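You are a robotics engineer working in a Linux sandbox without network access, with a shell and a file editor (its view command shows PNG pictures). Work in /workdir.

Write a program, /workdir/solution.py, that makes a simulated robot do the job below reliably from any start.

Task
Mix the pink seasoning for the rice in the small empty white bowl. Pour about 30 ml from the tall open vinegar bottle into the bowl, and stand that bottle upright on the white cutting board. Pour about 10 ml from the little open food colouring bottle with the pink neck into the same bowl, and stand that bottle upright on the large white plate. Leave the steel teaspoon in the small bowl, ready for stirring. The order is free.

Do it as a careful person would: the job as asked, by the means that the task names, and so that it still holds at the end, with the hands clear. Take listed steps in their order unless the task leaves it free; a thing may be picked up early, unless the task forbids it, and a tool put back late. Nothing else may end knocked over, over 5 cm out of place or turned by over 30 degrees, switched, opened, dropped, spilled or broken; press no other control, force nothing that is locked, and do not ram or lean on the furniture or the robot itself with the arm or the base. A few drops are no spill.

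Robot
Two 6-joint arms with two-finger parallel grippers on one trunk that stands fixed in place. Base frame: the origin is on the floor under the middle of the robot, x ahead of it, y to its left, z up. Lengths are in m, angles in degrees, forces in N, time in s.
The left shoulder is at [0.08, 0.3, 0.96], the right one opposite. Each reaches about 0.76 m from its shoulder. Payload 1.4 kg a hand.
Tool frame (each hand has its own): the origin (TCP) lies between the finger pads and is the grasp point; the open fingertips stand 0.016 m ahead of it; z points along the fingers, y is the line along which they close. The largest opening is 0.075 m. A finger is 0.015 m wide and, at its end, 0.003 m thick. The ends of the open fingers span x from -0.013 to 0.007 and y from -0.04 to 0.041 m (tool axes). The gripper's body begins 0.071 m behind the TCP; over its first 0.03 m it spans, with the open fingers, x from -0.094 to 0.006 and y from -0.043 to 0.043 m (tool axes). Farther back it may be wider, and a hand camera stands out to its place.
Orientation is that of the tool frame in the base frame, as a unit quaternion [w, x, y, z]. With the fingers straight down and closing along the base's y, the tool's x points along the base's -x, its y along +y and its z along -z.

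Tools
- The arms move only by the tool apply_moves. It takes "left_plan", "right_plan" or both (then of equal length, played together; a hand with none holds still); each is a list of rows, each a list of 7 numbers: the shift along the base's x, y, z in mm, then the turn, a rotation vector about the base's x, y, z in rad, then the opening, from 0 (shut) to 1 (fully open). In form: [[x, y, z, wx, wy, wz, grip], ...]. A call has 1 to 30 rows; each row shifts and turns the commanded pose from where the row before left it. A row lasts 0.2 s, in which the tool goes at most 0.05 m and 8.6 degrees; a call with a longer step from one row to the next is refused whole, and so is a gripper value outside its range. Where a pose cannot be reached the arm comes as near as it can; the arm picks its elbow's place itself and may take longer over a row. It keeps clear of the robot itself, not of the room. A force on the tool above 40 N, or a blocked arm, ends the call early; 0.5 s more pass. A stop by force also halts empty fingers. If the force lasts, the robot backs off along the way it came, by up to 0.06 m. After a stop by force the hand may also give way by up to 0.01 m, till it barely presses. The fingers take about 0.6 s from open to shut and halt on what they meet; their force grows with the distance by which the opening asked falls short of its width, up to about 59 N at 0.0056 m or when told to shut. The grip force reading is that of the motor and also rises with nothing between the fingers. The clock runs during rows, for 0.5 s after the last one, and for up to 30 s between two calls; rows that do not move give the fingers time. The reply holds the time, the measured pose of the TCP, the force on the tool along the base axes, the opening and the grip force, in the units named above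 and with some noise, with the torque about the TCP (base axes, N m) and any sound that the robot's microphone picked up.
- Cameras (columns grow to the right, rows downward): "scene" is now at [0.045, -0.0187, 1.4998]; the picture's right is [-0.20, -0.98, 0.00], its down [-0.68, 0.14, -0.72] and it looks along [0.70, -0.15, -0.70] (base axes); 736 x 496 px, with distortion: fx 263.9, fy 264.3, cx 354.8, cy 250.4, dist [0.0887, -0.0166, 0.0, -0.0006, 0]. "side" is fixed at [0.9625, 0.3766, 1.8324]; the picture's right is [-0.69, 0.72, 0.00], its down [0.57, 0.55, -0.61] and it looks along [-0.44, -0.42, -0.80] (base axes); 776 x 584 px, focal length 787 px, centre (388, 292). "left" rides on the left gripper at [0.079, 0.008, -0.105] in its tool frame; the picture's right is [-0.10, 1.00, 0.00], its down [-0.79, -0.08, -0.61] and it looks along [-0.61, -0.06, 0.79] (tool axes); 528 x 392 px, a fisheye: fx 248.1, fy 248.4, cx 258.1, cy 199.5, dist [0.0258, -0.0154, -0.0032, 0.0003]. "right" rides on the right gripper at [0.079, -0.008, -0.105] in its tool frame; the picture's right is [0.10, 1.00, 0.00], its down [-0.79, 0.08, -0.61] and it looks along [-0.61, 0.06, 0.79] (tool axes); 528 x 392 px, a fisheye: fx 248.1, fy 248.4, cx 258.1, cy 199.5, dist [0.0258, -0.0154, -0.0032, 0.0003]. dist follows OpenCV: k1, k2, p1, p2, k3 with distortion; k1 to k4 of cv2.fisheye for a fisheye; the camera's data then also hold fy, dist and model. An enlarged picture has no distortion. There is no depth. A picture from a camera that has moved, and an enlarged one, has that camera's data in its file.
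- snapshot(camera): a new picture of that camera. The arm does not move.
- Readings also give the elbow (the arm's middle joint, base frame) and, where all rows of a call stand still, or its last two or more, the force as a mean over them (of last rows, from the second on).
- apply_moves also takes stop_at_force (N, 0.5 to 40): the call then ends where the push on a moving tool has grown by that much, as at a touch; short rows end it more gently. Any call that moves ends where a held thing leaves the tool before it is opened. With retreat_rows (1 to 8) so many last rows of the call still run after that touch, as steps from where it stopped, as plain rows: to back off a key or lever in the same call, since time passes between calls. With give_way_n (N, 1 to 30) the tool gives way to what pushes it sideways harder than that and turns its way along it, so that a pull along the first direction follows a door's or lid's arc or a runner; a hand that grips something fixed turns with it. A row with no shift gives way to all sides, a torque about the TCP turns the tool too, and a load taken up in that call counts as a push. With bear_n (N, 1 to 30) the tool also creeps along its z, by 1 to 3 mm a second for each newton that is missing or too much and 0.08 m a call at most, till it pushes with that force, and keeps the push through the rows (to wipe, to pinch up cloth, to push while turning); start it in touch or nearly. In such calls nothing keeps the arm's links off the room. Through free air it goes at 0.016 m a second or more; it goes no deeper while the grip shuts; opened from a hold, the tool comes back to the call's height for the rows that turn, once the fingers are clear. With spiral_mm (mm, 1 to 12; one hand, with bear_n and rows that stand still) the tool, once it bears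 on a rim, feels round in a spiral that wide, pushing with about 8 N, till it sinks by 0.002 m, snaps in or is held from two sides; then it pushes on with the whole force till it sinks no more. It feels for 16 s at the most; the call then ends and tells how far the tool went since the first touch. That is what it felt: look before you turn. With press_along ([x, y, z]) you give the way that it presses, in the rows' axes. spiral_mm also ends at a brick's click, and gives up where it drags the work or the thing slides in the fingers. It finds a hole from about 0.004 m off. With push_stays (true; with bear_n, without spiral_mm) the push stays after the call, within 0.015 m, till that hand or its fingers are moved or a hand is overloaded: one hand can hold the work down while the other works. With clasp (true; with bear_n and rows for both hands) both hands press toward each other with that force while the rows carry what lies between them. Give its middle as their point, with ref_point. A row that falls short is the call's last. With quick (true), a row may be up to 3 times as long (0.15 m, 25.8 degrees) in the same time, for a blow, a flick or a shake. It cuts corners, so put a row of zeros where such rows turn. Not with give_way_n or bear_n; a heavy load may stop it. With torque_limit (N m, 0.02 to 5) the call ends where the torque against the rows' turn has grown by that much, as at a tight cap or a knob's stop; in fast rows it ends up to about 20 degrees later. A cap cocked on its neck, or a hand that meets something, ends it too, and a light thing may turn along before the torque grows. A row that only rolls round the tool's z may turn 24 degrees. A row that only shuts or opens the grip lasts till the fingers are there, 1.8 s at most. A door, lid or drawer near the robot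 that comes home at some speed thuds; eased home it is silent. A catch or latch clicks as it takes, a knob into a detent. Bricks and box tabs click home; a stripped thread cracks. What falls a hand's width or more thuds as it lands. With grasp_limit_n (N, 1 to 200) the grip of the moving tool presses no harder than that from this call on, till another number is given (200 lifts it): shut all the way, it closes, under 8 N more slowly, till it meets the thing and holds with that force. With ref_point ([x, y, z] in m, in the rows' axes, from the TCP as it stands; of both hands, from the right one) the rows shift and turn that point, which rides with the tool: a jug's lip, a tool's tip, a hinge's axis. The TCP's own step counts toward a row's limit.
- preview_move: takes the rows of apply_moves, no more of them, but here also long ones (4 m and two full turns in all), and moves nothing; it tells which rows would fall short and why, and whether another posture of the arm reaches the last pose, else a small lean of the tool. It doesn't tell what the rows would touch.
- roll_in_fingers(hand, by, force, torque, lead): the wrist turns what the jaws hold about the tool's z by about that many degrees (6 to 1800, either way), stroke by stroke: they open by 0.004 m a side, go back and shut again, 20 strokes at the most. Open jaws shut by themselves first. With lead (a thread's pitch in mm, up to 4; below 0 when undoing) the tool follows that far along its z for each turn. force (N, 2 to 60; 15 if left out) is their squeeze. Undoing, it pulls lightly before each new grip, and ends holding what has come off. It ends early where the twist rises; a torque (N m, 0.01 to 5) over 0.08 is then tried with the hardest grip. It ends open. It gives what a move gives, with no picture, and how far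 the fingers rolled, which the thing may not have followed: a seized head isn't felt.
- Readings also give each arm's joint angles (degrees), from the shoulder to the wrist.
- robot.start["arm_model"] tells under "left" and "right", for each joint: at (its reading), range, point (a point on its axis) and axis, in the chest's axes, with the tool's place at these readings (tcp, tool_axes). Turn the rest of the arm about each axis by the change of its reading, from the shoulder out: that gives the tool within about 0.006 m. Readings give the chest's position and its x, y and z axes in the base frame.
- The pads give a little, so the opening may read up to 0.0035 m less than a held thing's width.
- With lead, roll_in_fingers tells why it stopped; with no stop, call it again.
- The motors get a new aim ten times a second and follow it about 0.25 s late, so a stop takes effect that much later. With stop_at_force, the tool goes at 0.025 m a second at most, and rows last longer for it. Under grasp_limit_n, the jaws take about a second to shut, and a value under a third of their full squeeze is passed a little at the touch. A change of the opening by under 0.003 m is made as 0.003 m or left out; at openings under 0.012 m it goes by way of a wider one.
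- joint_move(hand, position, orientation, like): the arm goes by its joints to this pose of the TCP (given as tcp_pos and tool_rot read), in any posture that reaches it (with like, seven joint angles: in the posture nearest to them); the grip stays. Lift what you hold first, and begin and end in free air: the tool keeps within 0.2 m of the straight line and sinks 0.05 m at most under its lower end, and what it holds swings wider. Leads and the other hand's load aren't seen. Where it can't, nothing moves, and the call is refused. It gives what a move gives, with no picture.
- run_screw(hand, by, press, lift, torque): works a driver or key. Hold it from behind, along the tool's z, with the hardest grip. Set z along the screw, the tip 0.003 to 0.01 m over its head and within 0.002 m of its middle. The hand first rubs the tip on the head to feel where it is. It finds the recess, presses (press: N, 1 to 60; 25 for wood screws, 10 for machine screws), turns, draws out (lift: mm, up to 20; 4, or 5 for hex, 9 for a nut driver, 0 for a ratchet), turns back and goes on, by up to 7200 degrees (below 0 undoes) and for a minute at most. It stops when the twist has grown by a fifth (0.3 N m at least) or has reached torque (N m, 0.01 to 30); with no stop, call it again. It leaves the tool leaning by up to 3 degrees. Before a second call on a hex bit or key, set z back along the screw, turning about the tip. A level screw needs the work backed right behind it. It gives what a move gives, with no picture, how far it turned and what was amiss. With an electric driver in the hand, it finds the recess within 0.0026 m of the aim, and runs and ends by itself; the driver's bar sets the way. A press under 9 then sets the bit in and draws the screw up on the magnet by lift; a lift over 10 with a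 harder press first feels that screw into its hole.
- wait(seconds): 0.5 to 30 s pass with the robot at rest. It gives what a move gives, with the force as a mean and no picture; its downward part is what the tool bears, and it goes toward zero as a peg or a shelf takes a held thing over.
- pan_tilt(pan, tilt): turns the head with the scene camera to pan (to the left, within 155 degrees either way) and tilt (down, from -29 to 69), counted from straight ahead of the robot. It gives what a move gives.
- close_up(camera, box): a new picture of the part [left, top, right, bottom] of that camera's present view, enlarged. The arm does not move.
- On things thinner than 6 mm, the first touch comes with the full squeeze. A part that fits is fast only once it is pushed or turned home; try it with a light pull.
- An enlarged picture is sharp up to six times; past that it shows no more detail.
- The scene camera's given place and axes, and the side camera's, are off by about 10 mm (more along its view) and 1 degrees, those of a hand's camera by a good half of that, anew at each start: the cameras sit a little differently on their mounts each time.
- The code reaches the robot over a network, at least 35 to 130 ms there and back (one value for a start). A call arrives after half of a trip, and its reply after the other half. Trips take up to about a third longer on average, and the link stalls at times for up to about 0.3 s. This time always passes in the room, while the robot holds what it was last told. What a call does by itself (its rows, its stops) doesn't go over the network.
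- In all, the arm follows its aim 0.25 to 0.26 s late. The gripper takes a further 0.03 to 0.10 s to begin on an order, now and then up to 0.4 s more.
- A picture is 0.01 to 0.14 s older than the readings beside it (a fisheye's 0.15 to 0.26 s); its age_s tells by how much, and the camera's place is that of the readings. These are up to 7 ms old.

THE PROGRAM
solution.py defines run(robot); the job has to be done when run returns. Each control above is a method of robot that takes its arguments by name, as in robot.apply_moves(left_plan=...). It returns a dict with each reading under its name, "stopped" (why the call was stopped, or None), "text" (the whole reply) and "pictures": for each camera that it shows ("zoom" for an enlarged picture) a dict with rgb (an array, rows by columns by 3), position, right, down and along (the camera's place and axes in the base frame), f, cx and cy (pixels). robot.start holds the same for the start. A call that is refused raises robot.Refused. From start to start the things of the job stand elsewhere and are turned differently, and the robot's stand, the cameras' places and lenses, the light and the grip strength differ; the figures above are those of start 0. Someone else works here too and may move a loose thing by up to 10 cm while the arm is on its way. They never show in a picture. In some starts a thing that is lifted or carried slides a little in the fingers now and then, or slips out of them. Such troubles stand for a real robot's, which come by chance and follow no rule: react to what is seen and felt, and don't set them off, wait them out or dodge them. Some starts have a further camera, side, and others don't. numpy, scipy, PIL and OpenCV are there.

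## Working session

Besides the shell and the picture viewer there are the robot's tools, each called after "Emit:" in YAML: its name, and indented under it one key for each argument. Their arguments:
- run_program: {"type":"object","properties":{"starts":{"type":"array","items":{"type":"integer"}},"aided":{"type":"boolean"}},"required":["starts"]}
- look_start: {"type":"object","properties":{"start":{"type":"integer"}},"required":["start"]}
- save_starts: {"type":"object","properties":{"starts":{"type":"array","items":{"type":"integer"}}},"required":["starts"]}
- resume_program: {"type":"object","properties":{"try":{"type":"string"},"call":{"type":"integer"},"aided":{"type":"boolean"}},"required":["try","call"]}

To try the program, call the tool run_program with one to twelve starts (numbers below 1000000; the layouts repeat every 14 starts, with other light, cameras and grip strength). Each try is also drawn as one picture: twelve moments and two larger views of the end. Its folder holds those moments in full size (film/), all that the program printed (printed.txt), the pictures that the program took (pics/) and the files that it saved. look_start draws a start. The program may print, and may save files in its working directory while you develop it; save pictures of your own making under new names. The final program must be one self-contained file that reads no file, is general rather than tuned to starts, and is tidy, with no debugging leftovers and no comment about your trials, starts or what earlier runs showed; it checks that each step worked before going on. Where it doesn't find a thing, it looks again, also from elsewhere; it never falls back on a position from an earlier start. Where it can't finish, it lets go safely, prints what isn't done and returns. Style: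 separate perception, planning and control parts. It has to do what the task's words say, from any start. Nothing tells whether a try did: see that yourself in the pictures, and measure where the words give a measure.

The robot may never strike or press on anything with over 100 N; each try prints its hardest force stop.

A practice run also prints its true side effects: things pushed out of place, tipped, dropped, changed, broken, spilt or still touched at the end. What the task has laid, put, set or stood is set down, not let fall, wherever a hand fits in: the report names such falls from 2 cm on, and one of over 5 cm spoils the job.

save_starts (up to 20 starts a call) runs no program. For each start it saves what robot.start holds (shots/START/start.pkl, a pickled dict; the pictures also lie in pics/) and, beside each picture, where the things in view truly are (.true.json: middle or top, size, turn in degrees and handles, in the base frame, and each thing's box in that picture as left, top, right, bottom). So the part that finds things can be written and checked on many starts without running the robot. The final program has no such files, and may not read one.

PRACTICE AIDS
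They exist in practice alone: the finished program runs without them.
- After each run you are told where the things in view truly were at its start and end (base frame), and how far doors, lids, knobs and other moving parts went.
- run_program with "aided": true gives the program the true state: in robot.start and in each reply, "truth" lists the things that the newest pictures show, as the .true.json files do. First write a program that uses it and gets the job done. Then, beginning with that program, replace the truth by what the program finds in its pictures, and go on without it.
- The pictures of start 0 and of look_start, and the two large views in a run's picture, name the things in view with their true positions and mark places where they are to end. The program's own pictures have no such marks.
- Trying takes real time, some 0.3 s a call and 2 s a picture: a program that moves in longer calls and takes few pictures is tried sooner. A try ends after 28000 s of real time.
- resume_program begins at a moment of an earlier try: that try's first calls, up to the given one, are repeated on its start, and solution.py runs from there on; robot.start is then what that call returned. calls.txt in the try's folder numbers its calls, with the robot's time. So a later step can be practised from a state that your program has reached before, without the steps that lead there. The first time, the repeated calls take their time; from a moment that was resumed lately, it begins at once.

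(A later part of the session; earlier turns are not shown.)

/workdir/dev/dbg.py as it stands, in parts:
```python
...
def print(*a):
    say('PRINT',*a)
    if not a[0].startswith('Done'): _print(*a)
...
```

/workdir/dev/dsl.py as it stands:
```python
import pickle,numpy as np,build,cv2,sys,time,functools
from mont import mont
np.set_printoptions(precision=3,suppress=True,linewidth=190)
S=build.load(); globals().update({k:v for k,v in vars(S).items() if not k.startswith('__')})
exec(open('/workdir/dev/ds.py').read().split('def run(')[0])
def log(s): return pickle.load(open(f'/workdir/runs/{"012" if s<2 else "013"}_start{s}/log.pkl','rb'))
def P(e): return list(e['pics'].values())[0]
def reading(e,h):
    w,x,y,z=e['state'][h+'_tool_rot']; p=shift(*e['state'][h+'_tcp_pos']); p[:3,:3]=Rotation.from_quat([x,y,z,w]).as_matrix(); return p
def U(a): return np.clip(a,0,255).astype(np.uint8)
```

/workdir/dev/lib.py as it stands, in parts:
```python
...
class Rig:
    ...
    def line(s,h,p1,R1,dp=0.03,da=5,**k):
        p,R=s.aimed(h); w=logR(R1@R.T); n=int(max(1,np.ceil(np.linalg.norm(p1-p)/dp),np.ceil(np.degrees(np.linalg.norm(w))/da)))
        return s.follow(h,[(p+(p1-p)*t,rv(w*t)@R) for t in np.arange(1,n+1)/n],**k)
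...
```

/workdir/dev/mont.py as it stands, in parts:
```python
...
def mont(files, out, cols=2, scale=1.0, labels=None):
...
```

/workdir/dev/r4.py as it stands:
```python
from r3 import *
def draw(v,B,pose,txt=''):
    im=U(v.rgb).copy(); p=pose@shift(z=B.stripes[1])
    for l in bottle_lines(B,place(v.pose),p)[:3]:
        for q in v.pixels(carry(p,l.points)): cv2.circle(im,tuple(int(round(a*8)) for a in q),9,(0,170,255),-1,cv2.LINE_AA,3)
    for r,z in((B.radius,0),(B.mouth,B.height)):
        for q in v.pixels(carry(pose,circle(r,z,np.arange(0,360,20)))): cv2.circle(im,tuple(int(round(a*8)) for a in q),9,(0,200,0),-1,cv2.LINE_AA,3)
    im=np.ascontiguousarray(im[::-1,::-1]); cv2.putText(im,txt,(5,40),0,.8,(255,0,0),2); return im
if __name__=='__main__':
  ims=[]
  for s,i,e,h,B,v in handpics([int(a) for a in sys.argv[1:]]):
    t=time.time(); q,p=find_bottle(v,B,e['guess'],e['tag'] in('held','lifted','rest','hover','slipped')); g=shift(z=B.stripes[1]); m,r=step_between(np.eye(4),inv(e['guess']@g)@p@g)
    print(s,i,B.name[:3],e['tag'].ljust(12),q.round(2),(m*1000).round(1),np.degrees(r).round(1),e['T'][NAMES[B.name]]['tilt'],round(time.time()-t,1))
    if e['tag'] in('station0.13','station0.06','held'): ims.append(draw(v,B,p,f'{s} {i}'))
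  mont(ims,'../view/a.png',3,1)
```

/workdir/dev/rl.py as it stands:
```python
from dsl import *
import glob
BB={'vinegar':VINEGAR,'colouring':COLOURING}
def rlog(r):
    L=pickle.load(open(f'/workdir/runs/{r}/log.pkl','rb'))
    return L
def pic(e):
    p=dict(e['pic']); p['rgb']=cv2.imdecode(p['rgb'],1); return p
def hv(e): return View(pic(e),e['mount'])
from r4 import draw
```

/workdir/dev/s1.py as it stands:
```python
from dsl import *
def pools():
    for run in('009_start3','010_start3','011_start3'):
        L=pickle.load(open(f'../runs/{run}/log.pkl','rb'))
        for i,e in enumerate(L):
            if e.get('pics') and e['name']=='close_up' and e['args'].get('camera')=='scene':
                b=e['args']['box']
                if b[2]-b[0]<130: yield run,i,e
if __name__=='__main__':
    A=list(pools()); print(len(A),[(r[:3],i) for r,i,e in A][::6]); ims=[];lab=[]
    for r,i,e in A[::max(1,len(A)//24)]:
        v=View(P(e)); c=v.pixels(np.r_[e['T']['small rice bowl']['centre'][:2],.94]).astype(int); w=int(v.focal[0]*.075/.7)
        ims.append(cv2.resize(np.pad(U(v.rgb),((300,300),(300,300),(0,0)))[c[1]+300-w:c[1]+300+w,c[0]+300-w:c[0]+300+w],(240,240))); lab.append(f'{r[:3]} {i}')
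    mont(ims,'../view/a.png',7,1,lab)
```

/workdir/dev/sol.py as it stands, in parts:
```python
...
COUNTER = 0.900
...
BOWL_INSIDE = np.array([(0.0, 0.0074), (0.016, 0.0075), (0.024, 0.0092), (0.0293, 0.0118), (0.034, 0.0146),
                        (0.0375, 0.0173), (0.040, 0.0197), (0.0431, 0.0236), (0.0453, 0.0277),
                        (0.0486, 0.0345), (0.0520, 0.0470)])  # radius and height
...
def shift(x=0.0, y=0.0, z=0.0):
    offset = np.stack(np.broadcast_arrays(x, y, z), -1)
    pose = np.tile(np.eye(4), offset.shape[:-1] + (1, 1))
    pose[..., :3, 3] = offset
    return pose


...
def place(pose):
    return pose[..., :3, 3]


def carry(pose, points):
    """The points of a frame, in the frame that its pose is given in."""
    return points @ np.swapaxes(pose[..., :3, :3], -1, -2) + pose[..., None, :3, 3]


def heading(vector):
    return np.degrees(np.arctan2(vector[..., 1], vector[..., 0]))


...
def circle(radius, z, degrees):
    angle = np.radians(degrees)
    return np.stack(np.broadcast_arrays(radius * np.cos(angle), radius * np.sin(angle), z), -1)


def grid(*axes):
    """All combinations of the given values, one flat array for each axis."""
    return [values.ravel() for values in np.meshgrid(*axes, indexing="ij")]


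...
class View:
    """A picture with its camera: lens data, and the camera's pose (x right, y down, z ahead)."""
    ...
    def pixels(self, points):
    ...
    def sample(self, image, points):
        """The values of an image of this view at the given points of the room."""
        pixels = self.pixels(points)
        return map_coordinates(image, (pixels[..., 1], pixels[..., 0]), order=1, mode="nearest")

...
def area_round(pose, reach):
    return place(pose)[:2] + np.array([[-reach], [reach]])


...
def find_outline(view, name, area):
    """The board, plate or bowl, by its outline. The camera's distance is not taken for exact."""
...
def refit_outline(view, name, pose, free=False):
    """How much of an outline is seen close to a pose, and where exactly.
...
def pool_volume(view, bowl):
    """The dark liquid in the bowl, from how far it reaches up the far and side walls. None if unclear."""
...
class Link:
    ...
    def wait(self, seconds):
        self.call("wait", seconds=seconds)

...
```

```bash
cd /workdir/dev; cat > a6.py <<'E'
from rl import *
from PIL import Image
L=rlog('014_start3')
print([(i,e['stack'][1:3],e['pic']['f']) for i,e in enumerate(L) if 44<=i<=50])
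ims=[np.array(Image.open('../runs/015_start3/pics/176_zoom.png').convert('RGB')),U(pic(L[50])['rgb']),U(pic(L[49])['rgb']),U(pic(L[48])['rgb'])]
mont(ims,'../view/a.png',2,.9)
E
python3 a6.py
```

```text
[(44, ['look', 'bottle'], 443.0), (45, ['look', 'bottle'], 443.0), (46, ['enlarge', 'overview'], 670.6), (47, ['enlarge', 'overview'], 658.8), (48, ['enlarge', 'overview'], 670.6), (49, ['enlarge', 'overview'], 658.8), (50, ['enlarge', 'view_of'], 2204.2)]
```

View /workdir/view/a.png

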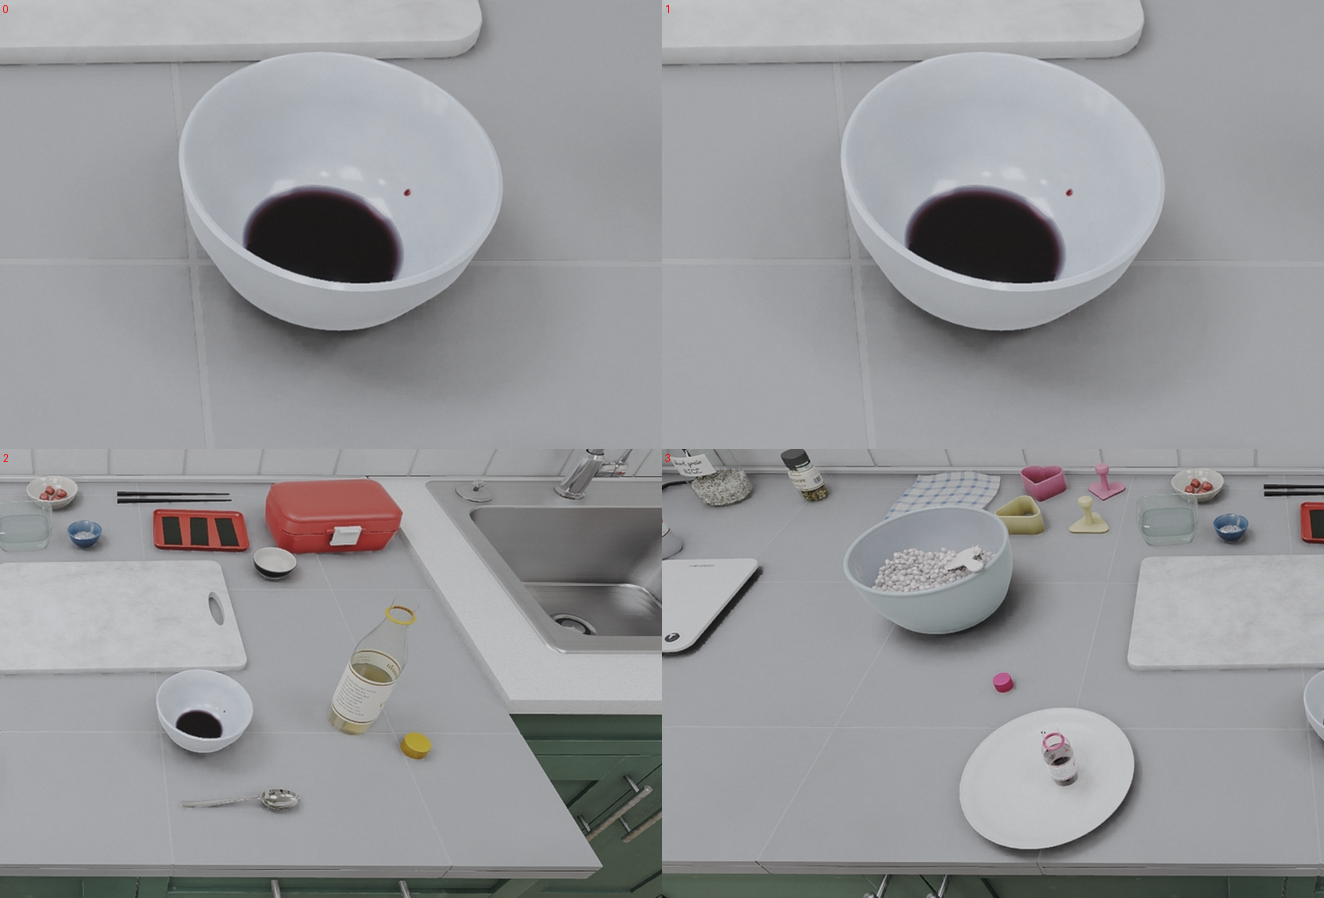

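```bash
cd /workdir; cp solution.py /tmp/dump_sol.py; cat > solution.py <<'E'
def run(robot):
    robot.wait(seconds=0.5)
E
cd dev; python3 - <<'E'
from rl import *
L=rlog('014_start3'); print([(i,e['n'],round(e['res'],1)) for i,e in enumerate(L) if 'bowl' in e])
E
```

```text
[(15, 48, 0.0), (17, 54, 0.0), (19, 58, 0.0), (21, 64, 0.0), (23, 70, 0.0), (25, 76, 0.0), (27, 82, 0.0), (29, 88, np.float64(0.0)), (31, 94, np.float64(1.7)), (33, 100, np.float64(6.2)), (35, 106, np.float64(6.4)), (37, 112, np.float64(7.4)), (39, 118, np.float64(9.0)), (41, 124, np.float64(9.9)), (56, 167, np.float64(10.0)), (58, 173, np.float64(10.0)), (60, 179, np.float64(10.0)), (62, 185, np.float64(10.0)), (64, 191, np.float64(10.0)), (66, 197, np.float64(10.0)), (68, 203, np.float64(10.0)), (70, 209, np.float64(10.0)), (72, 215, np.float64(10.0)), (74, 221, np.float64(10.0)), (76, 227, np.float64(10.0)), (78, 230, np.float64(10.0)), (80, 233, np.float64(10.0)), (82, 239, np.float64(10.0)), (84, 245, np.float64(10.0)), (86, 251, np.float64(10.0)), (88, 257, np.float64(10.0)), (90, 263, np.float64(10.0)), (92, 269, np.float64(7.5)), (94, 275, np.float64(17.4)), (96, 281, np.float64(19.7)), (98, 287, np.float64(42.7))]
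```

Emit:
resume_program:
  try: "014_start3"
  call: 144
  aided: true

```text
start 3: the program ran to its end; ended at 285 s after 1 calls; force stops 0; side effects: something was spilt; picture: runs/016_start3/film.png
truly, at the start (base frame, m): rice vinegar bottle middle [0.547, -0.33, 0.999], turned -12.0 degrees; small rice bowl middle [0.524, -0.128, 0.93], turned 158.0 degrees; board top [0.765, -0.02, 0.911], turned -88.0 degrees; food colouring bottle middle [0.546, 0.04, 0.943], turned -7.0 degrees; serving plate top [0.445, 0.232, 0.906], turned 112.0 degrees; teaspoon middle [0.418, -0.164, 0.907], turned -89.0 degrees; serving plate middle [0.445, 0.232, 0.91], turned 112.0 degrees; vinegar cap middle [0.5, -0.4, 0.908], turned -90.0 degrees; right unit drawer middle [0.577, -0.3, 0.78], slid to 0.0 (shut 0.0, open 0.475); colouring cap middle [0.6, 0.33, 0.908], turned -90.0 degrees; right middle cupboard door middle [0.379, 0.176, 0.51], turned to 0.0 degrees (shut 0.0, open 108.0)
truly, at the end (base frame, m): rice vinegar bottle middle [0.547, -0.33, 0.999], turned -12.0 degrees; small rice bowl middle [0.524, -0.128, 0.93], turned 158.0 degrees; board top [0.765, -0.02, 0.911], turned -88.0 degrees; food colouring bottle middle [0.447, 0.214, 0.949], turned 35.0 degrees; serving plate top [0.445, 0.232, 0.906], turned 112.0 degrees; teaspoon middle [0.418, -0.164, 0.907], turned -89.0 degrees; vinegar cap middle [0.5, -0.4, 0.908], turned -90.0 degrees
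truly, parts that move: right unit drawer slides from 0 (shut) to 475 (open) mm: 0 at the start, 0 to 0 on the way, 0 at the end; right middle cupboard door turns from 0 (shut) to 108 (open) degrees: 0 at the start, 0 to 0 on the way, 0 at the end
```

Emit:
resume_program:
  try: "014_start3"
  call: 306
  aided: false

```text
start 3: the program ran to its end; ended at 632 s after 1 calls; force stops 0; side effects: vinegar tipped; spilled 83 ml or g; something was spilt; picture: runs/017_start3/film.png
truly, at the start (base frame, m): rice vinegar bottle middle [0.547, -0.33, 0.999], turned -12.0 degrees; small rice bowl middle [0.524, -0.128, 0.93], turned 158.0 degrees; board top [0.765, -0.02, 0.911], turned -88.0 degrees; food colouring bottle middle [0.546, 0.04, 0.943], turned -7.0 degrees; serving plate top [0.445, 0.232, 0.906], turned 112.0 degrees; teaspoon middle [0.418, -0.164, 0.907], turned -89.0 degrees; serving plate middle [0.445, 0.232, 0.91], turned 112.0 degrees; vinegar cap middle [0.5, -0.4, 0.908], turned -90.0 degrees; right unit drawer middle [0.577, -0.3, 0.78], slid to 0.0 (shut 0.0, open 0.475); colouring cap middle [0.6, 0.33, 0.908], turned -90.0 degrees; right middle cupboard door middle [0.379, 0.176, 0.51], turned to 0.0 degrees (shut 0.0, open 108.0)
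truly, at the end (base frame, m): rice vinegar bottle middle [0.653, -0.158, 0.939], turned 115.0 degrees; small rice bowl middle [0.524, -0.128, 0.93], turned 158.0 degrees; board top [0.765, -0.02, 0.911], turned -88.0 degrees; food colouring bottle middle [0.447, 0.214, 0.949], turned 35.0 degrees; serving plate top [0.445, 0.232, 0.906], turned 112.0 degrees; teaspoon middle [0.418, -0.164, 0.907], turned -89.0 degrees; vinegar cap middle [0.5, -0.4, 0.908], turned -90.0 degrees
truly, parts that move: right unit drawer slides from 0 (shut) to 475 (open) mm: 0 at the start, 0 to 0 on the way, 0 at the end; right middle cupboard door turns from 0 (shut) to 108 (open) degrees: 0 at the start, 0 to 0 on the way, 0 at the end; lunch box catch turns from 0 (shut) to 100 (open) degrees: 0 at the start, 0 to 0 on the way, 0 at the end
```

Emit:
resume_program:
  try: "014_start3"
  call: 101
  aided: false

```text
start 3: the program ran to its end; ended at 187 s after 1 calls; force stops 0; side effects: colouring tipped; colouring is still touched; picture: runs/018_start3/film.png
truly, at the start (base frame, m): rice vinegar bottle middle [0.547, -0.33, 0.999], turned -12.0 degrees; small rice bowl middle [0.524, -0.128, 0.93], turned 158.0 degrees; board top [0.765, -0.02, 0.911], turned -88.0 degrees; food colouring bottle middle [0.546, 0.04, 0.943], turned -7.0 degrees; serving plate top [0.445, 0.232, 0.906], turned 112.0 degrees; teaspoon middle [0.418, -0.164, 0.907], turned -89.0 degrees; serving plate middle [0.445, 0.232, 0.91], turned 112.0 degrees; vinegar cap middle [0.5, -0.4, 0.908], turned -90.0 degrees; right unit drawer middle [0.577, -0.3, 0.78], slid to 0.0 (shut 0.0, open 0.475); colouring cap middle [0.6, 0.33, 0.908], turned -90.0 degrees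; right middle cupboard door middle [0.379, 0.176, 0.51], turned to 0.0 degrees (shut 0.0, open 108.0)
truly, at the end (base frame, m): rice vinegar bottle middle [0.547, -0.33, 0.999], turned -12.0 degrees; small rice bowl middle [0.524, -0.128, 0.93], turned 158.0 degrees; board top [0.765, -0.02, 0.911], turned -88.0 degrees; food colouring bottle middle [0.546, -0.173, 1.022], turned 57.0 degrees; serving plate top [0.445, 0.232, 0.906], turned 112.0 degrees; teaspoon middle [0.418, -0.164, 0.907], turned -89.0 degrees; vinegar cap middle [0.5, -0.4, 0.908], turned -90.0 degrees; right unit drawer middle [0.577, -0.3, 0.78], slid to 0.0 (shut 0.0, open 0.475); white board middle [0.765, -0.02, 0.905], turned -88.0 degrees; dip dish middle [0.88, -0.295, 0.913], turned -90.0 degrees; serving plate middle [0.445, 0.232, 0.91], turned 112.0 degrees
truly, parts that move: right unit drawer slides from 0 (shut) to 475 (open) mm: 0 at the start, 0 to 0 on the way, 0 at the end; right middle cupboard door turns from 0 (shut) to 108 (open) degrees: 0 at the start, 0 to 0 on the way, 0 at the end
```

```bash
cd /workdir/runs; diff <(head -306 014_start3/calls.txt) <(head -306 017_start3/calls.txt) | head; sed -n '286,308p' 014_start3/calls.txt | paste -sd';'; ls 017_start3/film; tail -22 014_start3/dbg.txt | cut -c1-150; grep -nE "^(60|61|62)[0-9] " 014_start3/dbg.txt | cut -c1-170
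```

```text
163,164c163,164
< 163 309.1 s apply_moves
< 164 310.1 s apply_moves
---
> 163 309.0 s apply_moves
> 164 310.0 s apply_moves
166,167c166,167
< 166 317.6 s apply_moves
< 167 318.6 s apply_moves
---
286 596.5 s apply_moves;287 599.1 s wait;288 599.2 s close_up;289 599.4 s snapshot;290 606.8 s apply_moves;291 607.8 s apply_moves;292 608.9 s apply_moves;293 609.9 s apply_moves;294 610.0 s close_up;295 610.2 s snapshot;296 612.8 s apply_moves;297 613.9 s apply_moves;298 615.7 s apply_moves;299 615.8 s snapshot;300 618.0 s apply_moves;301 620.4 s apply_moves;302 625.1 s apply_moves;303 625.3 s close_up;304 625.4 s close_up;305 630.2 s close_up;306 630.3 s close_up;307 630.6 s close_up;308 630.8 s close_up
00_279s.png
01_294s.png
02_327s.png
03_345s.png
04_384s.png
05_406s.png
06_453s.png
07_478s.png
08_534s.png
09_564s.png
10_625s.png
11_632s.png
625 [308 p108] spoon_leans_in 0.26
625 [310 p110] find_spoon 0.62 [ 0.414 -0.171  0.9  ] 96 ([0.418, -0.164, 0.907], 0)
625 [310 p110] update unseen [] boa[ 0.756 -0.031] pla[0.445 0.219] bow[ 0.52  -0.136] vin[ 0.687 -0.141] col[0.447 0.201] pin[0.591 0.311] yel[ 0.493
625 [310 p110] take_spoon left 5.12 (array([0.121, 0.001, 0.013]), 0.036)
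625 [310 p110] take_spoon right 2.59 (array([0.092, 0.002, 0.016]), 0.036)
647 [316 p111] find_spoon 0.72 [ 0.424 -0.166  0.9  ] 92 ([0.418, -0.164, 0.907], 0)
647 [316 p111] agree right [5. 4. 0.] skew [ 5. -0.  4.] [-1.2  0.9  2.6]
652 [320 p111] lower_to_touch True [1. 1. 0.]
655 [323 p112] find_spoon 0.72 [ 0.423 -0.164  0.9  ] 92 ([0.418, -0.164, 0.907], 0)
655 [323 p112] agree right [4. 6. 0.] skew [ 5. -0.  3.] [-1.2  0.9  2.6]
661 [327 p112] lower_to_touch True [1. 1. 1.]
666 [330 p112] take_spoon w [0.0302, 0.0062]
676 [334 p113] refit_outline bowl 0.73 [ 0. -1. -1.] [-0.1  0.3  0. ]
684 [339 p113] lay_spoon w [0.0302, 0.0241]
688 [342 p115] update unseen [] bow[ 0.52  -0.136]
688 [343 p116] refit_outline bowl 0.98 [ 2. -1. -3.] [ 0.1  0.3 -0. ]
688 [344 p117] spoon_leans_in 0.71
688 PRINT Done: 9.9 of 10 ml colouring poured
688 PRINT Done: colouring bottle on the plate
688 PRINT Done: 32.7 of 30 ml vinegar poured
688 PRINT Done: vinegar bottle on the board
688 PRINT Done: spoon in the bowl
223:610 [294 p100] refit_outline board 0.97 [  9.  -1. -12.] [ 0.1 -0.6 -0. ]
224:610 [295 p101] find_bottle vin True 0.92 [ 0.  0. -0.] [-0.1  0.4  0. ] ([0.7, -0.134, 1.027], 2)
225:614 [297 p101] lower_to_touch True [7. 1. 4.]
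226:616 [299 p102] find_bottle vin True 0.92 [0. 0. 0.] [-0.3  0.5  0. ] ([0.702, -0.133, 1.01], 1)
227:620 [301 p102] put w [0.0302, 0.075]
228:625 [304 p104] find_spoon 0.62 [ 0.414 -0.172  0.9  ] 96 ([0.418, -0.164, 0.907], 0)
229:625 [304 p104] update unseen [] boa[ 0.756 -0.031] pla[0.445 0.219] bow[ 0.52  -0.136] vin[ 0.687 -0.141] col[0.447 0.201] pin[0.591 0.311] yel[ 0.493 -0.401] spo[ 0.
230:625 [306 p106] update unseen [] bow[ 0.52  -0.136]
231:625 [307 p107] refit_outline bowl 0.98 [ 2. -1. -3.] [ 0.2  0.2 -0. ]
232:625 [308 p108] spoon_leans_in 0.26
233:625 [310 p110] find_spoon 0.62 [ 0.414 -0.171  0.9  ] 96 ([0.418, -0.164, 0.907], 0)
234:625 [310 p110] update unseen [] boa[ 0.756 -0.031] pla[0.445 0.219] bow[ 0.52  -0.136] vin[ 0.687 -0.141] col[0.447 0.201] pin[0.591 0.311] yel[ 0.493 -0.401] spo[ 0.
235:625 [310 p110] take_spoon left 5.12 (array([0.121, 0.001, 0.013]), 0.036)
236:625 [310 p110] take_spoon right 2.59 (array([0.092, 0.002, 0.016]), 0.036)
```

View /workdir/runs/017_start3/film.png

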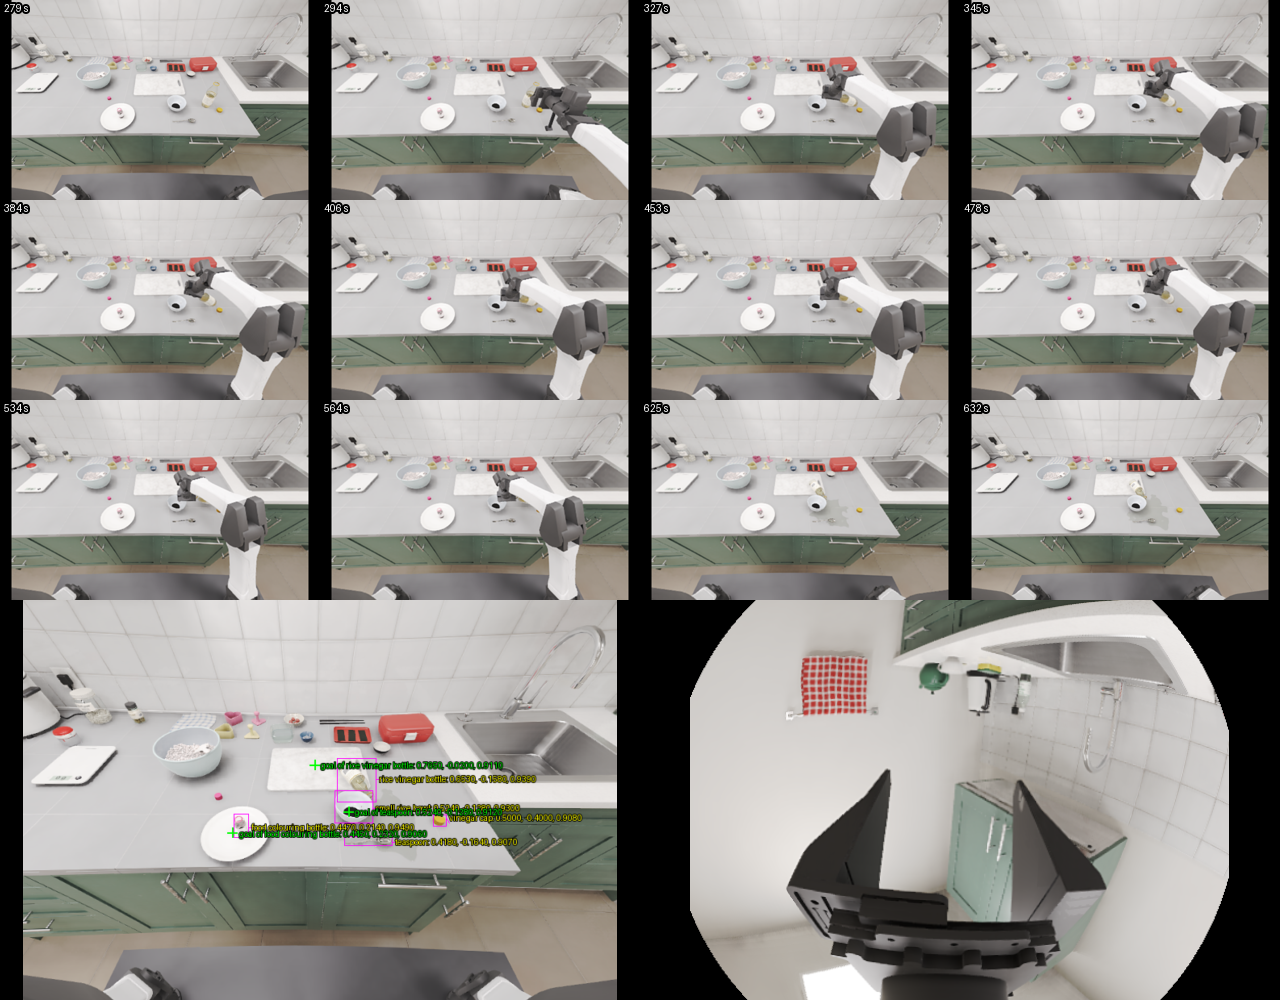

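```bash
cd /workdir/dev; cat > a6.py <<'E'
from rl import *
L=rlog('014_start3')
ims=[U(pic(L[i])['rgb'])[::-1,::-1] for i in (14,34,42,45)]
ims+=[cv2.resize(U(pic(L[i])['rgb'])[230:460,320:560],(528,528),interpolation=cv2.INTER_CUBIC) for i in (48,114)]
mont(ims,'../view/a.png',3,.85)
E
python3 a6.py
```

```text
(no output)
```

View /workdir/view/a.png

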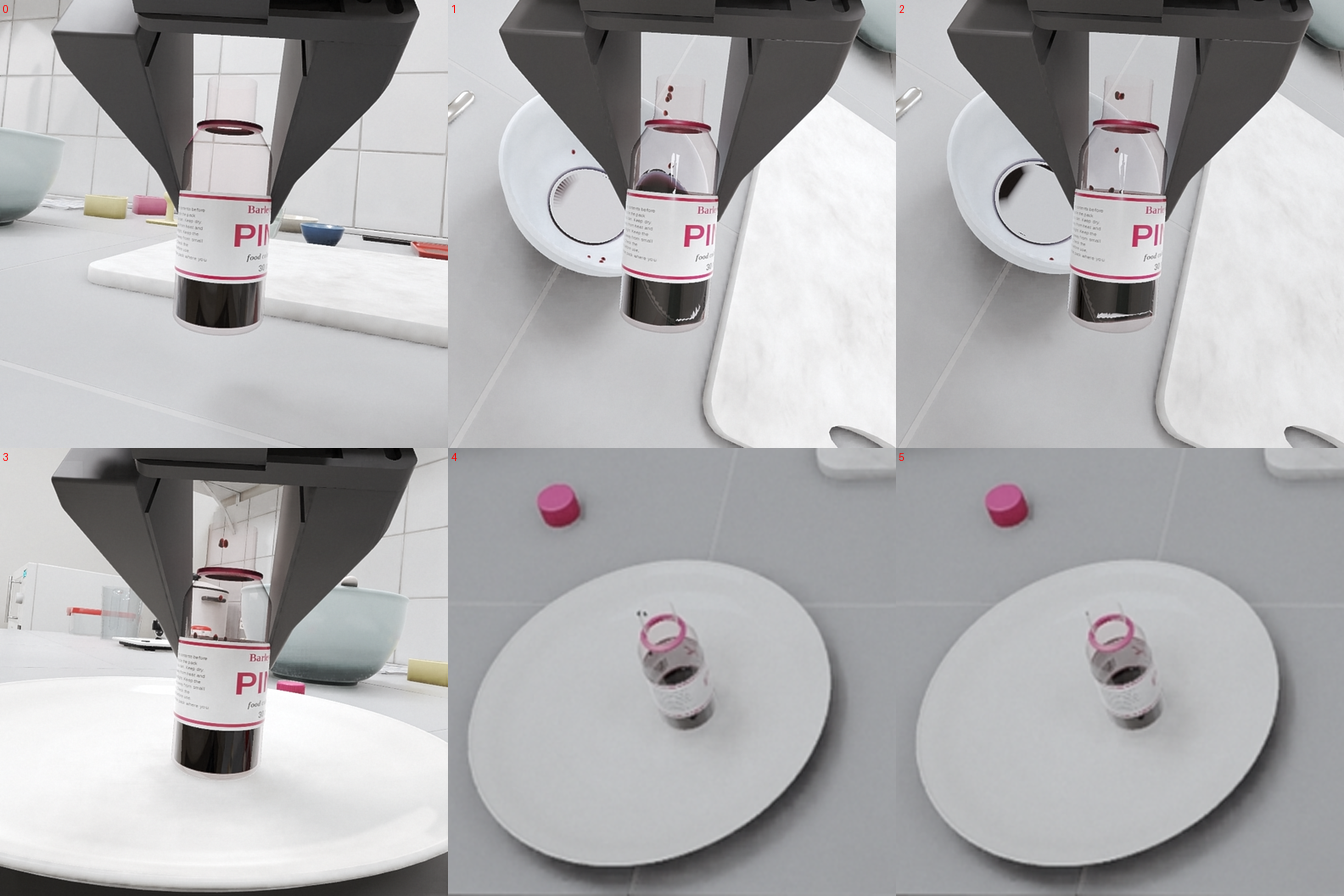

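```bash
cd /workdir/dev; cat > a7.py <<'E'
from s1 import *
A=list(pools()); print(len(A)); ims=[];lab=[]
print([(r[1:3],i,round(e['state']['time'])) for r,i,e in A if r[:3]!='009'][::3])
sel=[a for a in A if a[0][:3]=='009'][-3:]+[a for a in A if a[0][:3]=='010'][2::5]+[a for a in A if a[0][:3]=='011'][2::4]
for r,i,e in sel[:24]:
    v=View(P(e)); c=v.pixels(np.r_[e['T']['small rice bowl']['centre'][:2],.93]).astype(int); w=int(v.focal[0]*.062/.7)
    ims.append(cv2.resize(np.pad(U(v.rgb),((300,300),(300,300),(0,0)))[c[1]+300-w:c[1]+300+w,c[0]+300-w:c[0]+300+w],(220,220))); lab.append(f'{r[:3]} {i} t{e["state"]["time"]:.0f}')
mont(ims,'../view/a.png',6,1,lab)
E
python3 a7.py; cat ../runs/011_start3/printed.txt | cut -c1-150 | tail -30
```

```text
133
[('10', 2, 268), ('10', 32, 301), ('10', 40, 308), ('10', 48, 315), ('10', 56, 322), ('10', 64, 330), ('10', 72, 337), ('10', 80, 344), ('10', 88, 351), ('10', 96, 359), ('10', 104, 366), ('10', 112, 373), ('10', 120, 380), ('10', 128, 388), ('10', 155, 419), ('11', 7, 398), ('11', 14, 402), ('11', 20, 408), ('11', 27, 414), ('11', 33, 420), ('11', 40, 426), ('11', 46, 432), ('11', 52, 437), ('11', 59, 442), ('11', 65, 448), ('11', 72, 454), ('11', 78, 460), ('11', 85, 466), ('11', 91, 472), ('11', 97, 477), ('11', 104, 482), ('11', 110, 488), ('11', 116, 507), ('11', 142, 538)]
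86 393.2 [-2.8  0.1  0.1 -1.2 -0.2  0.3] 85
90.4 399.2 [-1.5 -0.4 -2.2 -0.  -0.1 -0.1] 88
86.4 406.3 [ 0.2  1.   2.  -1.4 -0.3  0.5] 85
91.2 412.5 [-0.7 -1.3 -2.  -0.1 -0.2 -0.1] 89
87.2 419.6 [ 0.5  0.5  2.1 -1.  -0.6  0.1] 86
92 425.8 [-1.3 -0.9 -0.6 -0.3 -0.2 -0.4] 90
88 432.9 [ 0.5  1.3  3.5 -1.5 -0.7  0.1] 87
92.8 439.1 [-0.6 -2.2 -0.1 -0.3 -0.6 -0.2] 91
88.8 446.3 [ 0.8  0.5  2.9 -1.3 -0.7  0.2] 88
93.6 452.4 [-0.3 -1.9 -0.4  0.  -0.6 -0.2] 91
89.6 459.6 [ 1.4  0.3  3.4 -1.1 -1.1  0.1] 88
94.4 465.8 [-0.2 -1.5  0.1 -0.3 -0.8 -0.2] 92
90.4 472.8 [ 1.  -0.1  2.8 -1.1 -1.1 -0.2] 89
96 479.1 [ 0.1 -1.2  1.   0.1 -0.9 -0.4] 94
92 486.1 [ 1.8  0.8  5.6 -1.5 -1.5 -0.2] 91
{'name': 'rice vinegar bottle', 'centre': [0.55, -0.322, 1.025], 'size': [0.058, 0.058, 0.198], 'yaw': -12.0, 'tilt': 2, 'foot_top_z': [0.925, 1.125]}
[ 1.5 -0.7 25.7  0.1 -1.1  0. ] [0.4, -0.3, -0.2] [0.922, 1.123] 2
[ 0.8 -0.3 18.5  0.1 -0.6 -0. ] [0.7, 0.1, 0.8] [0.915, 1.116] 2
[ 1.2 -0.3 15.   0.1 -0.6 -0. ] [-1.5, 0.1, 0.1] [0.912, 1.112] 2
[ 1.6 -0.4 11.1  0.1 -0.6 -0. ] [0.9, -0.6, -0.2] [0.908, 1.108] 2
[ 0.9 -0.3  6.9  0.1 -0.6 -0. ] [-0.4, -0.9, 0.8] [0.904, 1.104] 2
[ 1.5 -0.4  2.8  0.1 -0.8 -0. ] [-0.3, -0.4, 0.3] [0.9, 1.1] 2
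[ 3.  -0.3  2.8  0.1 -1.5  0. ] [-0.3, -0.5, 1.4] [0.899, 1.1] 2
unloaded [ 4.1 -0.3  0.8  0.2 -0.6 -0.1] {'name': 'rice vinegar bottle', 'centre': [0.553, -0.322, 1.0], 'size': [0.058, 0.058, 0.198], 'yaw': -12.0, 
open [ 3.3 -0.1 -6.6  0.2  0.6 -0.1]
```

View /workdir/view/a.png

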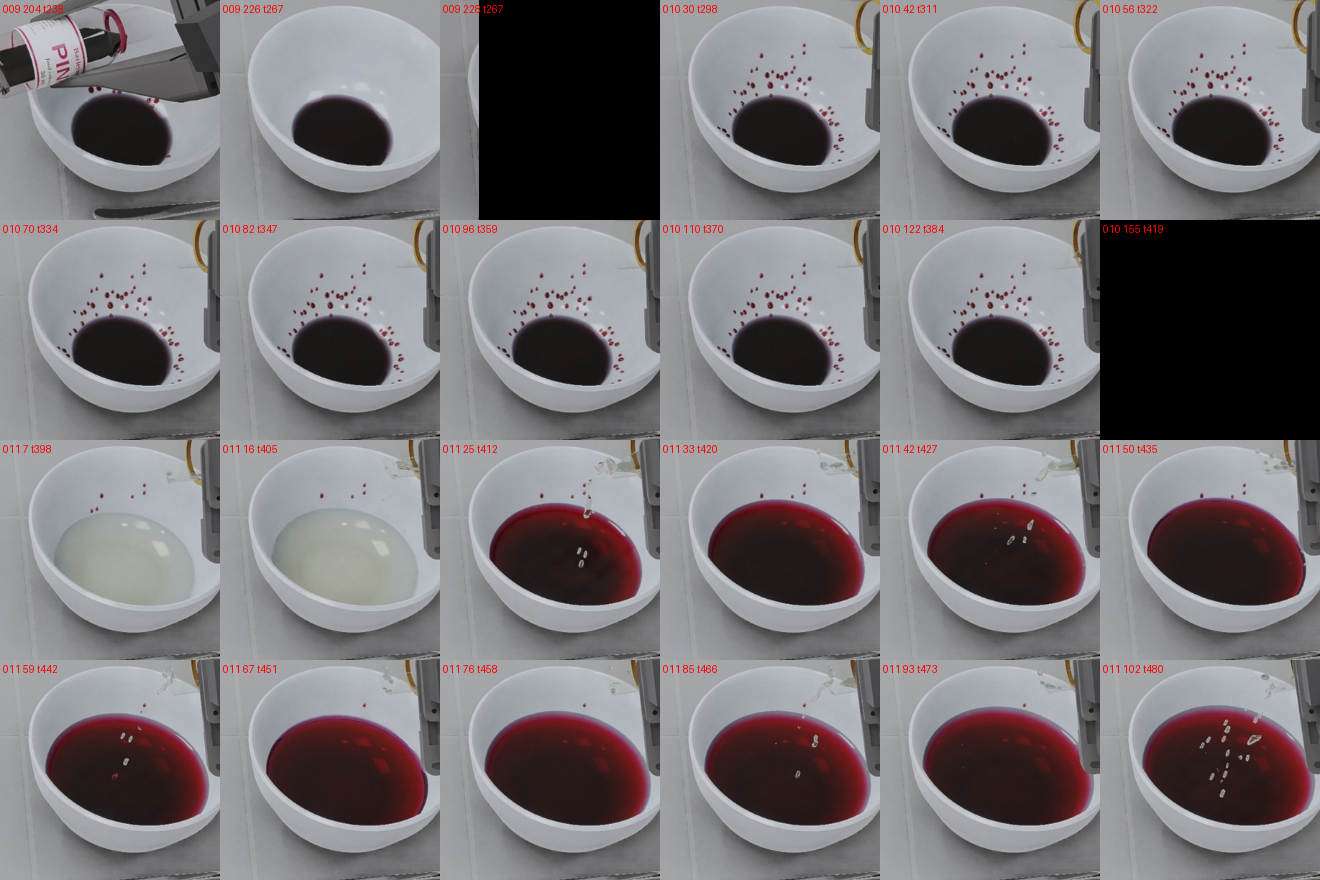

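```bash
cd /workdir/dev; cat > a7.py <<'E'
from s1 import *
A=list(pools()); ims=[];lab=[]
sel=[a for a in A if a[0][:3]=='011'][:10]+[a for a in A if a[0][:3]=='011'][-6:-4]
for r,i,e in sel[:24]:
    v=View(P(e)); c=v.pixels(np.r_[e['T']['small rice bowl']['centre'][:2],.93]).astype(int); w=int(v.focal[0]*.062/.7)
    ims.append(cv2.resize(np.pad(U(v.rgb),((300,300),(300,300),(0,0)))[c[1]+300-w:c[1]+300+w,c[0]+300-w:c[0]+300+w],(220,220))); lab.append(f'{r[:3]} {i} t{e["state"]["time"]:.1f}')
mont(ims,'../view/a.png',6,1,lab)
E
python3 a7.py; head -3 ../runs/011_start3/printed.txt | cut -c1-150; grep -n "def run" -A32 ../runs/011_start3/solution.py | cut -c1-170 | tail -34
```

```text
86 393.2 [-2.8  0.1  0.1 -1.2 -0.2  0.3] 85
90.4 399.2 [-1.5 -0.4 -2.2 -0.  -0.1 -0.1] 88
86.4 406.3 [ 0.2  1.   2.  -1.4 -0.3  0.5] 85
3:def run(robot):
4-    robot.start.update({k:v for k,v in robot.wait(seconds=.5).items() if k!='pictures'})
5-    g=Rig(robot)
6-    try:
7-        g.snap('scene'); g.snap('side')
8-        name,B,h='rice vinegar bottle',VIN,'right'
9-        gp,gR=grasp_in_bottle(.106,12,.006); g.com[h]=gR.T@(np.array([0,0,B['H']*.4])-gp); gp[2]-=.011; g.load[h]=5.; g.grip[h]=0
10-        al,sg=100,-45
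11-        lip=np.r_[np.array([.472,-.129])-0.015*rz(al)[:2,0],.961+.045]
12-        g.aim[h]=pour_pose(B,gp,gR,lip,al,sg,89.6)[2:]
13-        b=np.array(g.T['small rice bowl']['centre'])
14-        lip=np.r_[b[:2]-0.012*rz(al)[:2,0]+[.005,0],.961+.045]
15-        def go(th,**k):
16-            o,RB,p1,R1=pour_pose(B,gp,gR,lip,al,sg,th); g.line(h,p1,R1,dp=.008,da=1.5,**k)
17-            print(round(th,1),g.r['time'],g.err(h,p1,R1),g.T[name]['tilt'])
18-        go(86)
19-        for th in (90.4,91.2,92,92.8,93.6,94.4,96):
20-            for w in(0,1,2):
21-                if w: g.call('wait',seconds=w)
22-                g.zoom('scene',b+[0,0,.01],.07,f'rest{th:.1f}')
23-            g.zoom('side',b+[0,0,.01],.07,f'rest{th:.1f}')
24-            go(th)
25-            for w in(0,.5,1,2):
26-                if w: g.call('wait',seconds=w)
27-                g.zoom('scene',b+[0,0,.01],.07,f'pour{th:.1f}')
28-            go(th-4)
29-        for w in(0,1,2,5,10):
30-            if w: g.call('wait',seconds=w)
31-            g.zoom('scene',b+[0,0,.01],.07,f'restend')
32-        g.follow(h,[pour_pose(B,gp,gR,lip+[0,0,(1-t/90)*.18],al,sg,t)[2:] for t in np.arange(88,-1,-4.)])
33-        g.line(h,np.array([.55,-.35,1.1]),tool(0,12)); g.call('wait',seconds=4)
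34-        g.zoom('scene',b,.07,'bowl'); g.zoom('side',b,.07,'bowl')
35-        put(g,name,B,h,gp,gR,np.array([.55,-.32,.9]))
```

View /workdir/view/a.png

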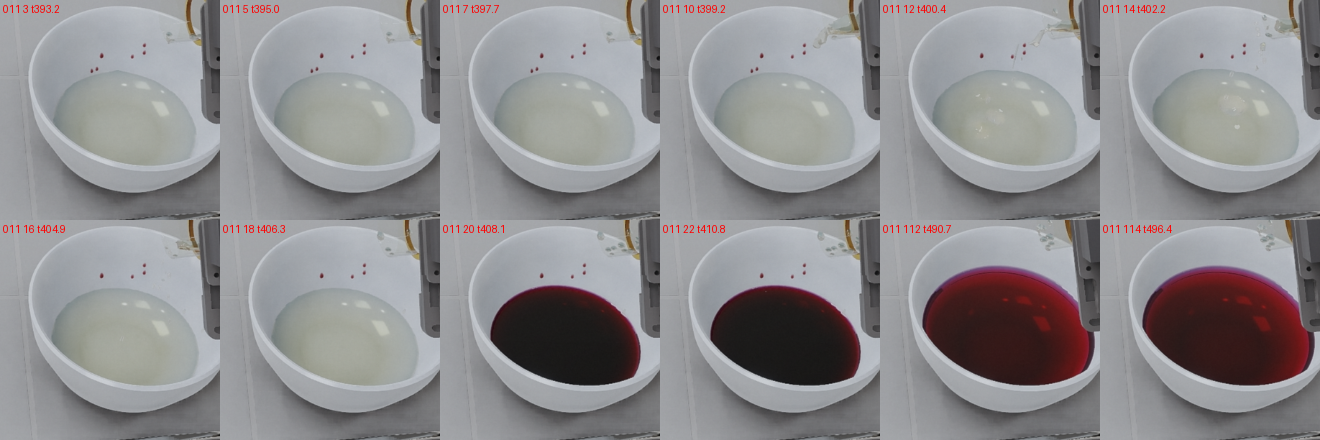

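```bash
cd /workdir/dev; cat > a8.py <<'E'
from s1 import *
from rl import rlog,pic
import matplotlib; matplotlib.use('Agg'); import matplotlib.pyplot as plt
def prof(view,bowl,span=60):
    angles = heading(place(bowl) - place(view.pose)) + np.arange(-span, span+1, 3)
    radii = np.arange(0, BOWL_INSIDE[-1, 0], 0.0001)
    walls = carry(bowl,circle(radii, np.interp(radii, *BOWL_INSIDE.T), angles[:, None]))
    return radii,np.stack([view.sample(view.rgb[..., c], walls) for c in range(3)],-1)
def old():
    out=[]
    for r,i,e in pools():
        if r[:3]=='011' and i in(3,7,18,20,22,33,50):
            v=View(P(e)); b=shift(*e['T']['small rice bowl']['centre'][:2],COUNTER); b=find_outline(v,'bowl',area_round(b,.03))[1]
            q,b=refit_outline(v,'bowl',b,True); out.append((f'011 {i}',v,b))
    return out
if __name__=='__main__':
    C=old(); L=rlog('014_start3')
    C+=[(f'014 {i}',View(pic(L[i])),L[i]['bowl']) for i in(27,31,33,90,92,94,98)]
    f,ax=plt.subplots(4,4,figsize=(14,10)); ax=ax.ravel()
    for a,(n,v,b) in zip(ax,C):
        r,p=prof(v,b)
        for c in range(3): a.plot(r*1000,np.median(p[...,c],0),'rgb'[c],lw=1)
        a.set_title(f'{n} {pool_volume(v,b)}'[:14],fontsize=9); a.set_xlim(15,52); a.grid()
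    plt.tight_layout(); plt.savefig('../view/a.png',dpi=90)
E
python3 a8.py
```

```text
Traceback (most recent call last):
  File "/workdir/dev/a8.py", line 3, in <module>
    import matplotlib; matplotlib.use('Agg'); import matplotlib.pyplot as plt
    ^^^^^^^^^^^^^^^^^
ModuleNotFoundError: No module named 'matplotlib'
```

View /workdir/view/a.png

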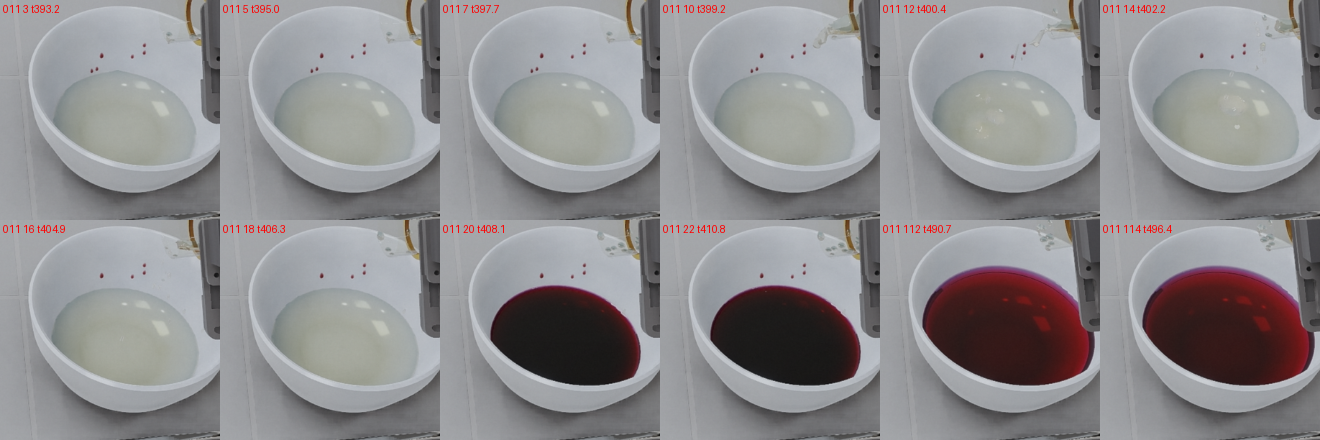

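```bash
cd /workdir/dev; python3 - <<'E'
s=open('a8.py').read()
s=s.replace("import matplotlib; matplotlib.use('Agg'); import matplotlib.pyplot as plt\n","""def plot(r,p,title,lo=15,hi=52):
    im=np.full((200,330,3),255,np.uint8); X_=lambda r:(r*1000-lo)/(hi-lo)*330
    for t in range(20,52,5): cv2.line(im,(int(X_(t/1000)),0),(int(X_(t/1000)),199),(220,220,220)); cv2.putText(im,str(t),(int(X_(t/1000))-8,196),0,.35,(0,0,0))
    for c in range(3): cv2.polylines(im,[(np.c_[X_(r),190-p[:,c]*.8]*8).astype(np.int32)],False,tuple(int(a) for a in np.eye(3)[c]*200),1,cv2.LINE_AA,3)
    cv2.putText(im,title,(4,24),0,.45,(0,0,0)); return im
""")
s=s[:s.index("    f,ax=plt")]+"""    ims=[]
    for n,v,b in C:
        r,p=prof(v,b); ims.append(plot(r,np.median(p,0),f'{n} {pool_volume(v,b)}'[:12]))
    mont(ims,'../view/a.png',4,1,['']*len(ims))
"""
open('a8.py','w').write(s)
E
python3 a8.py
```

```text
(no output)
```

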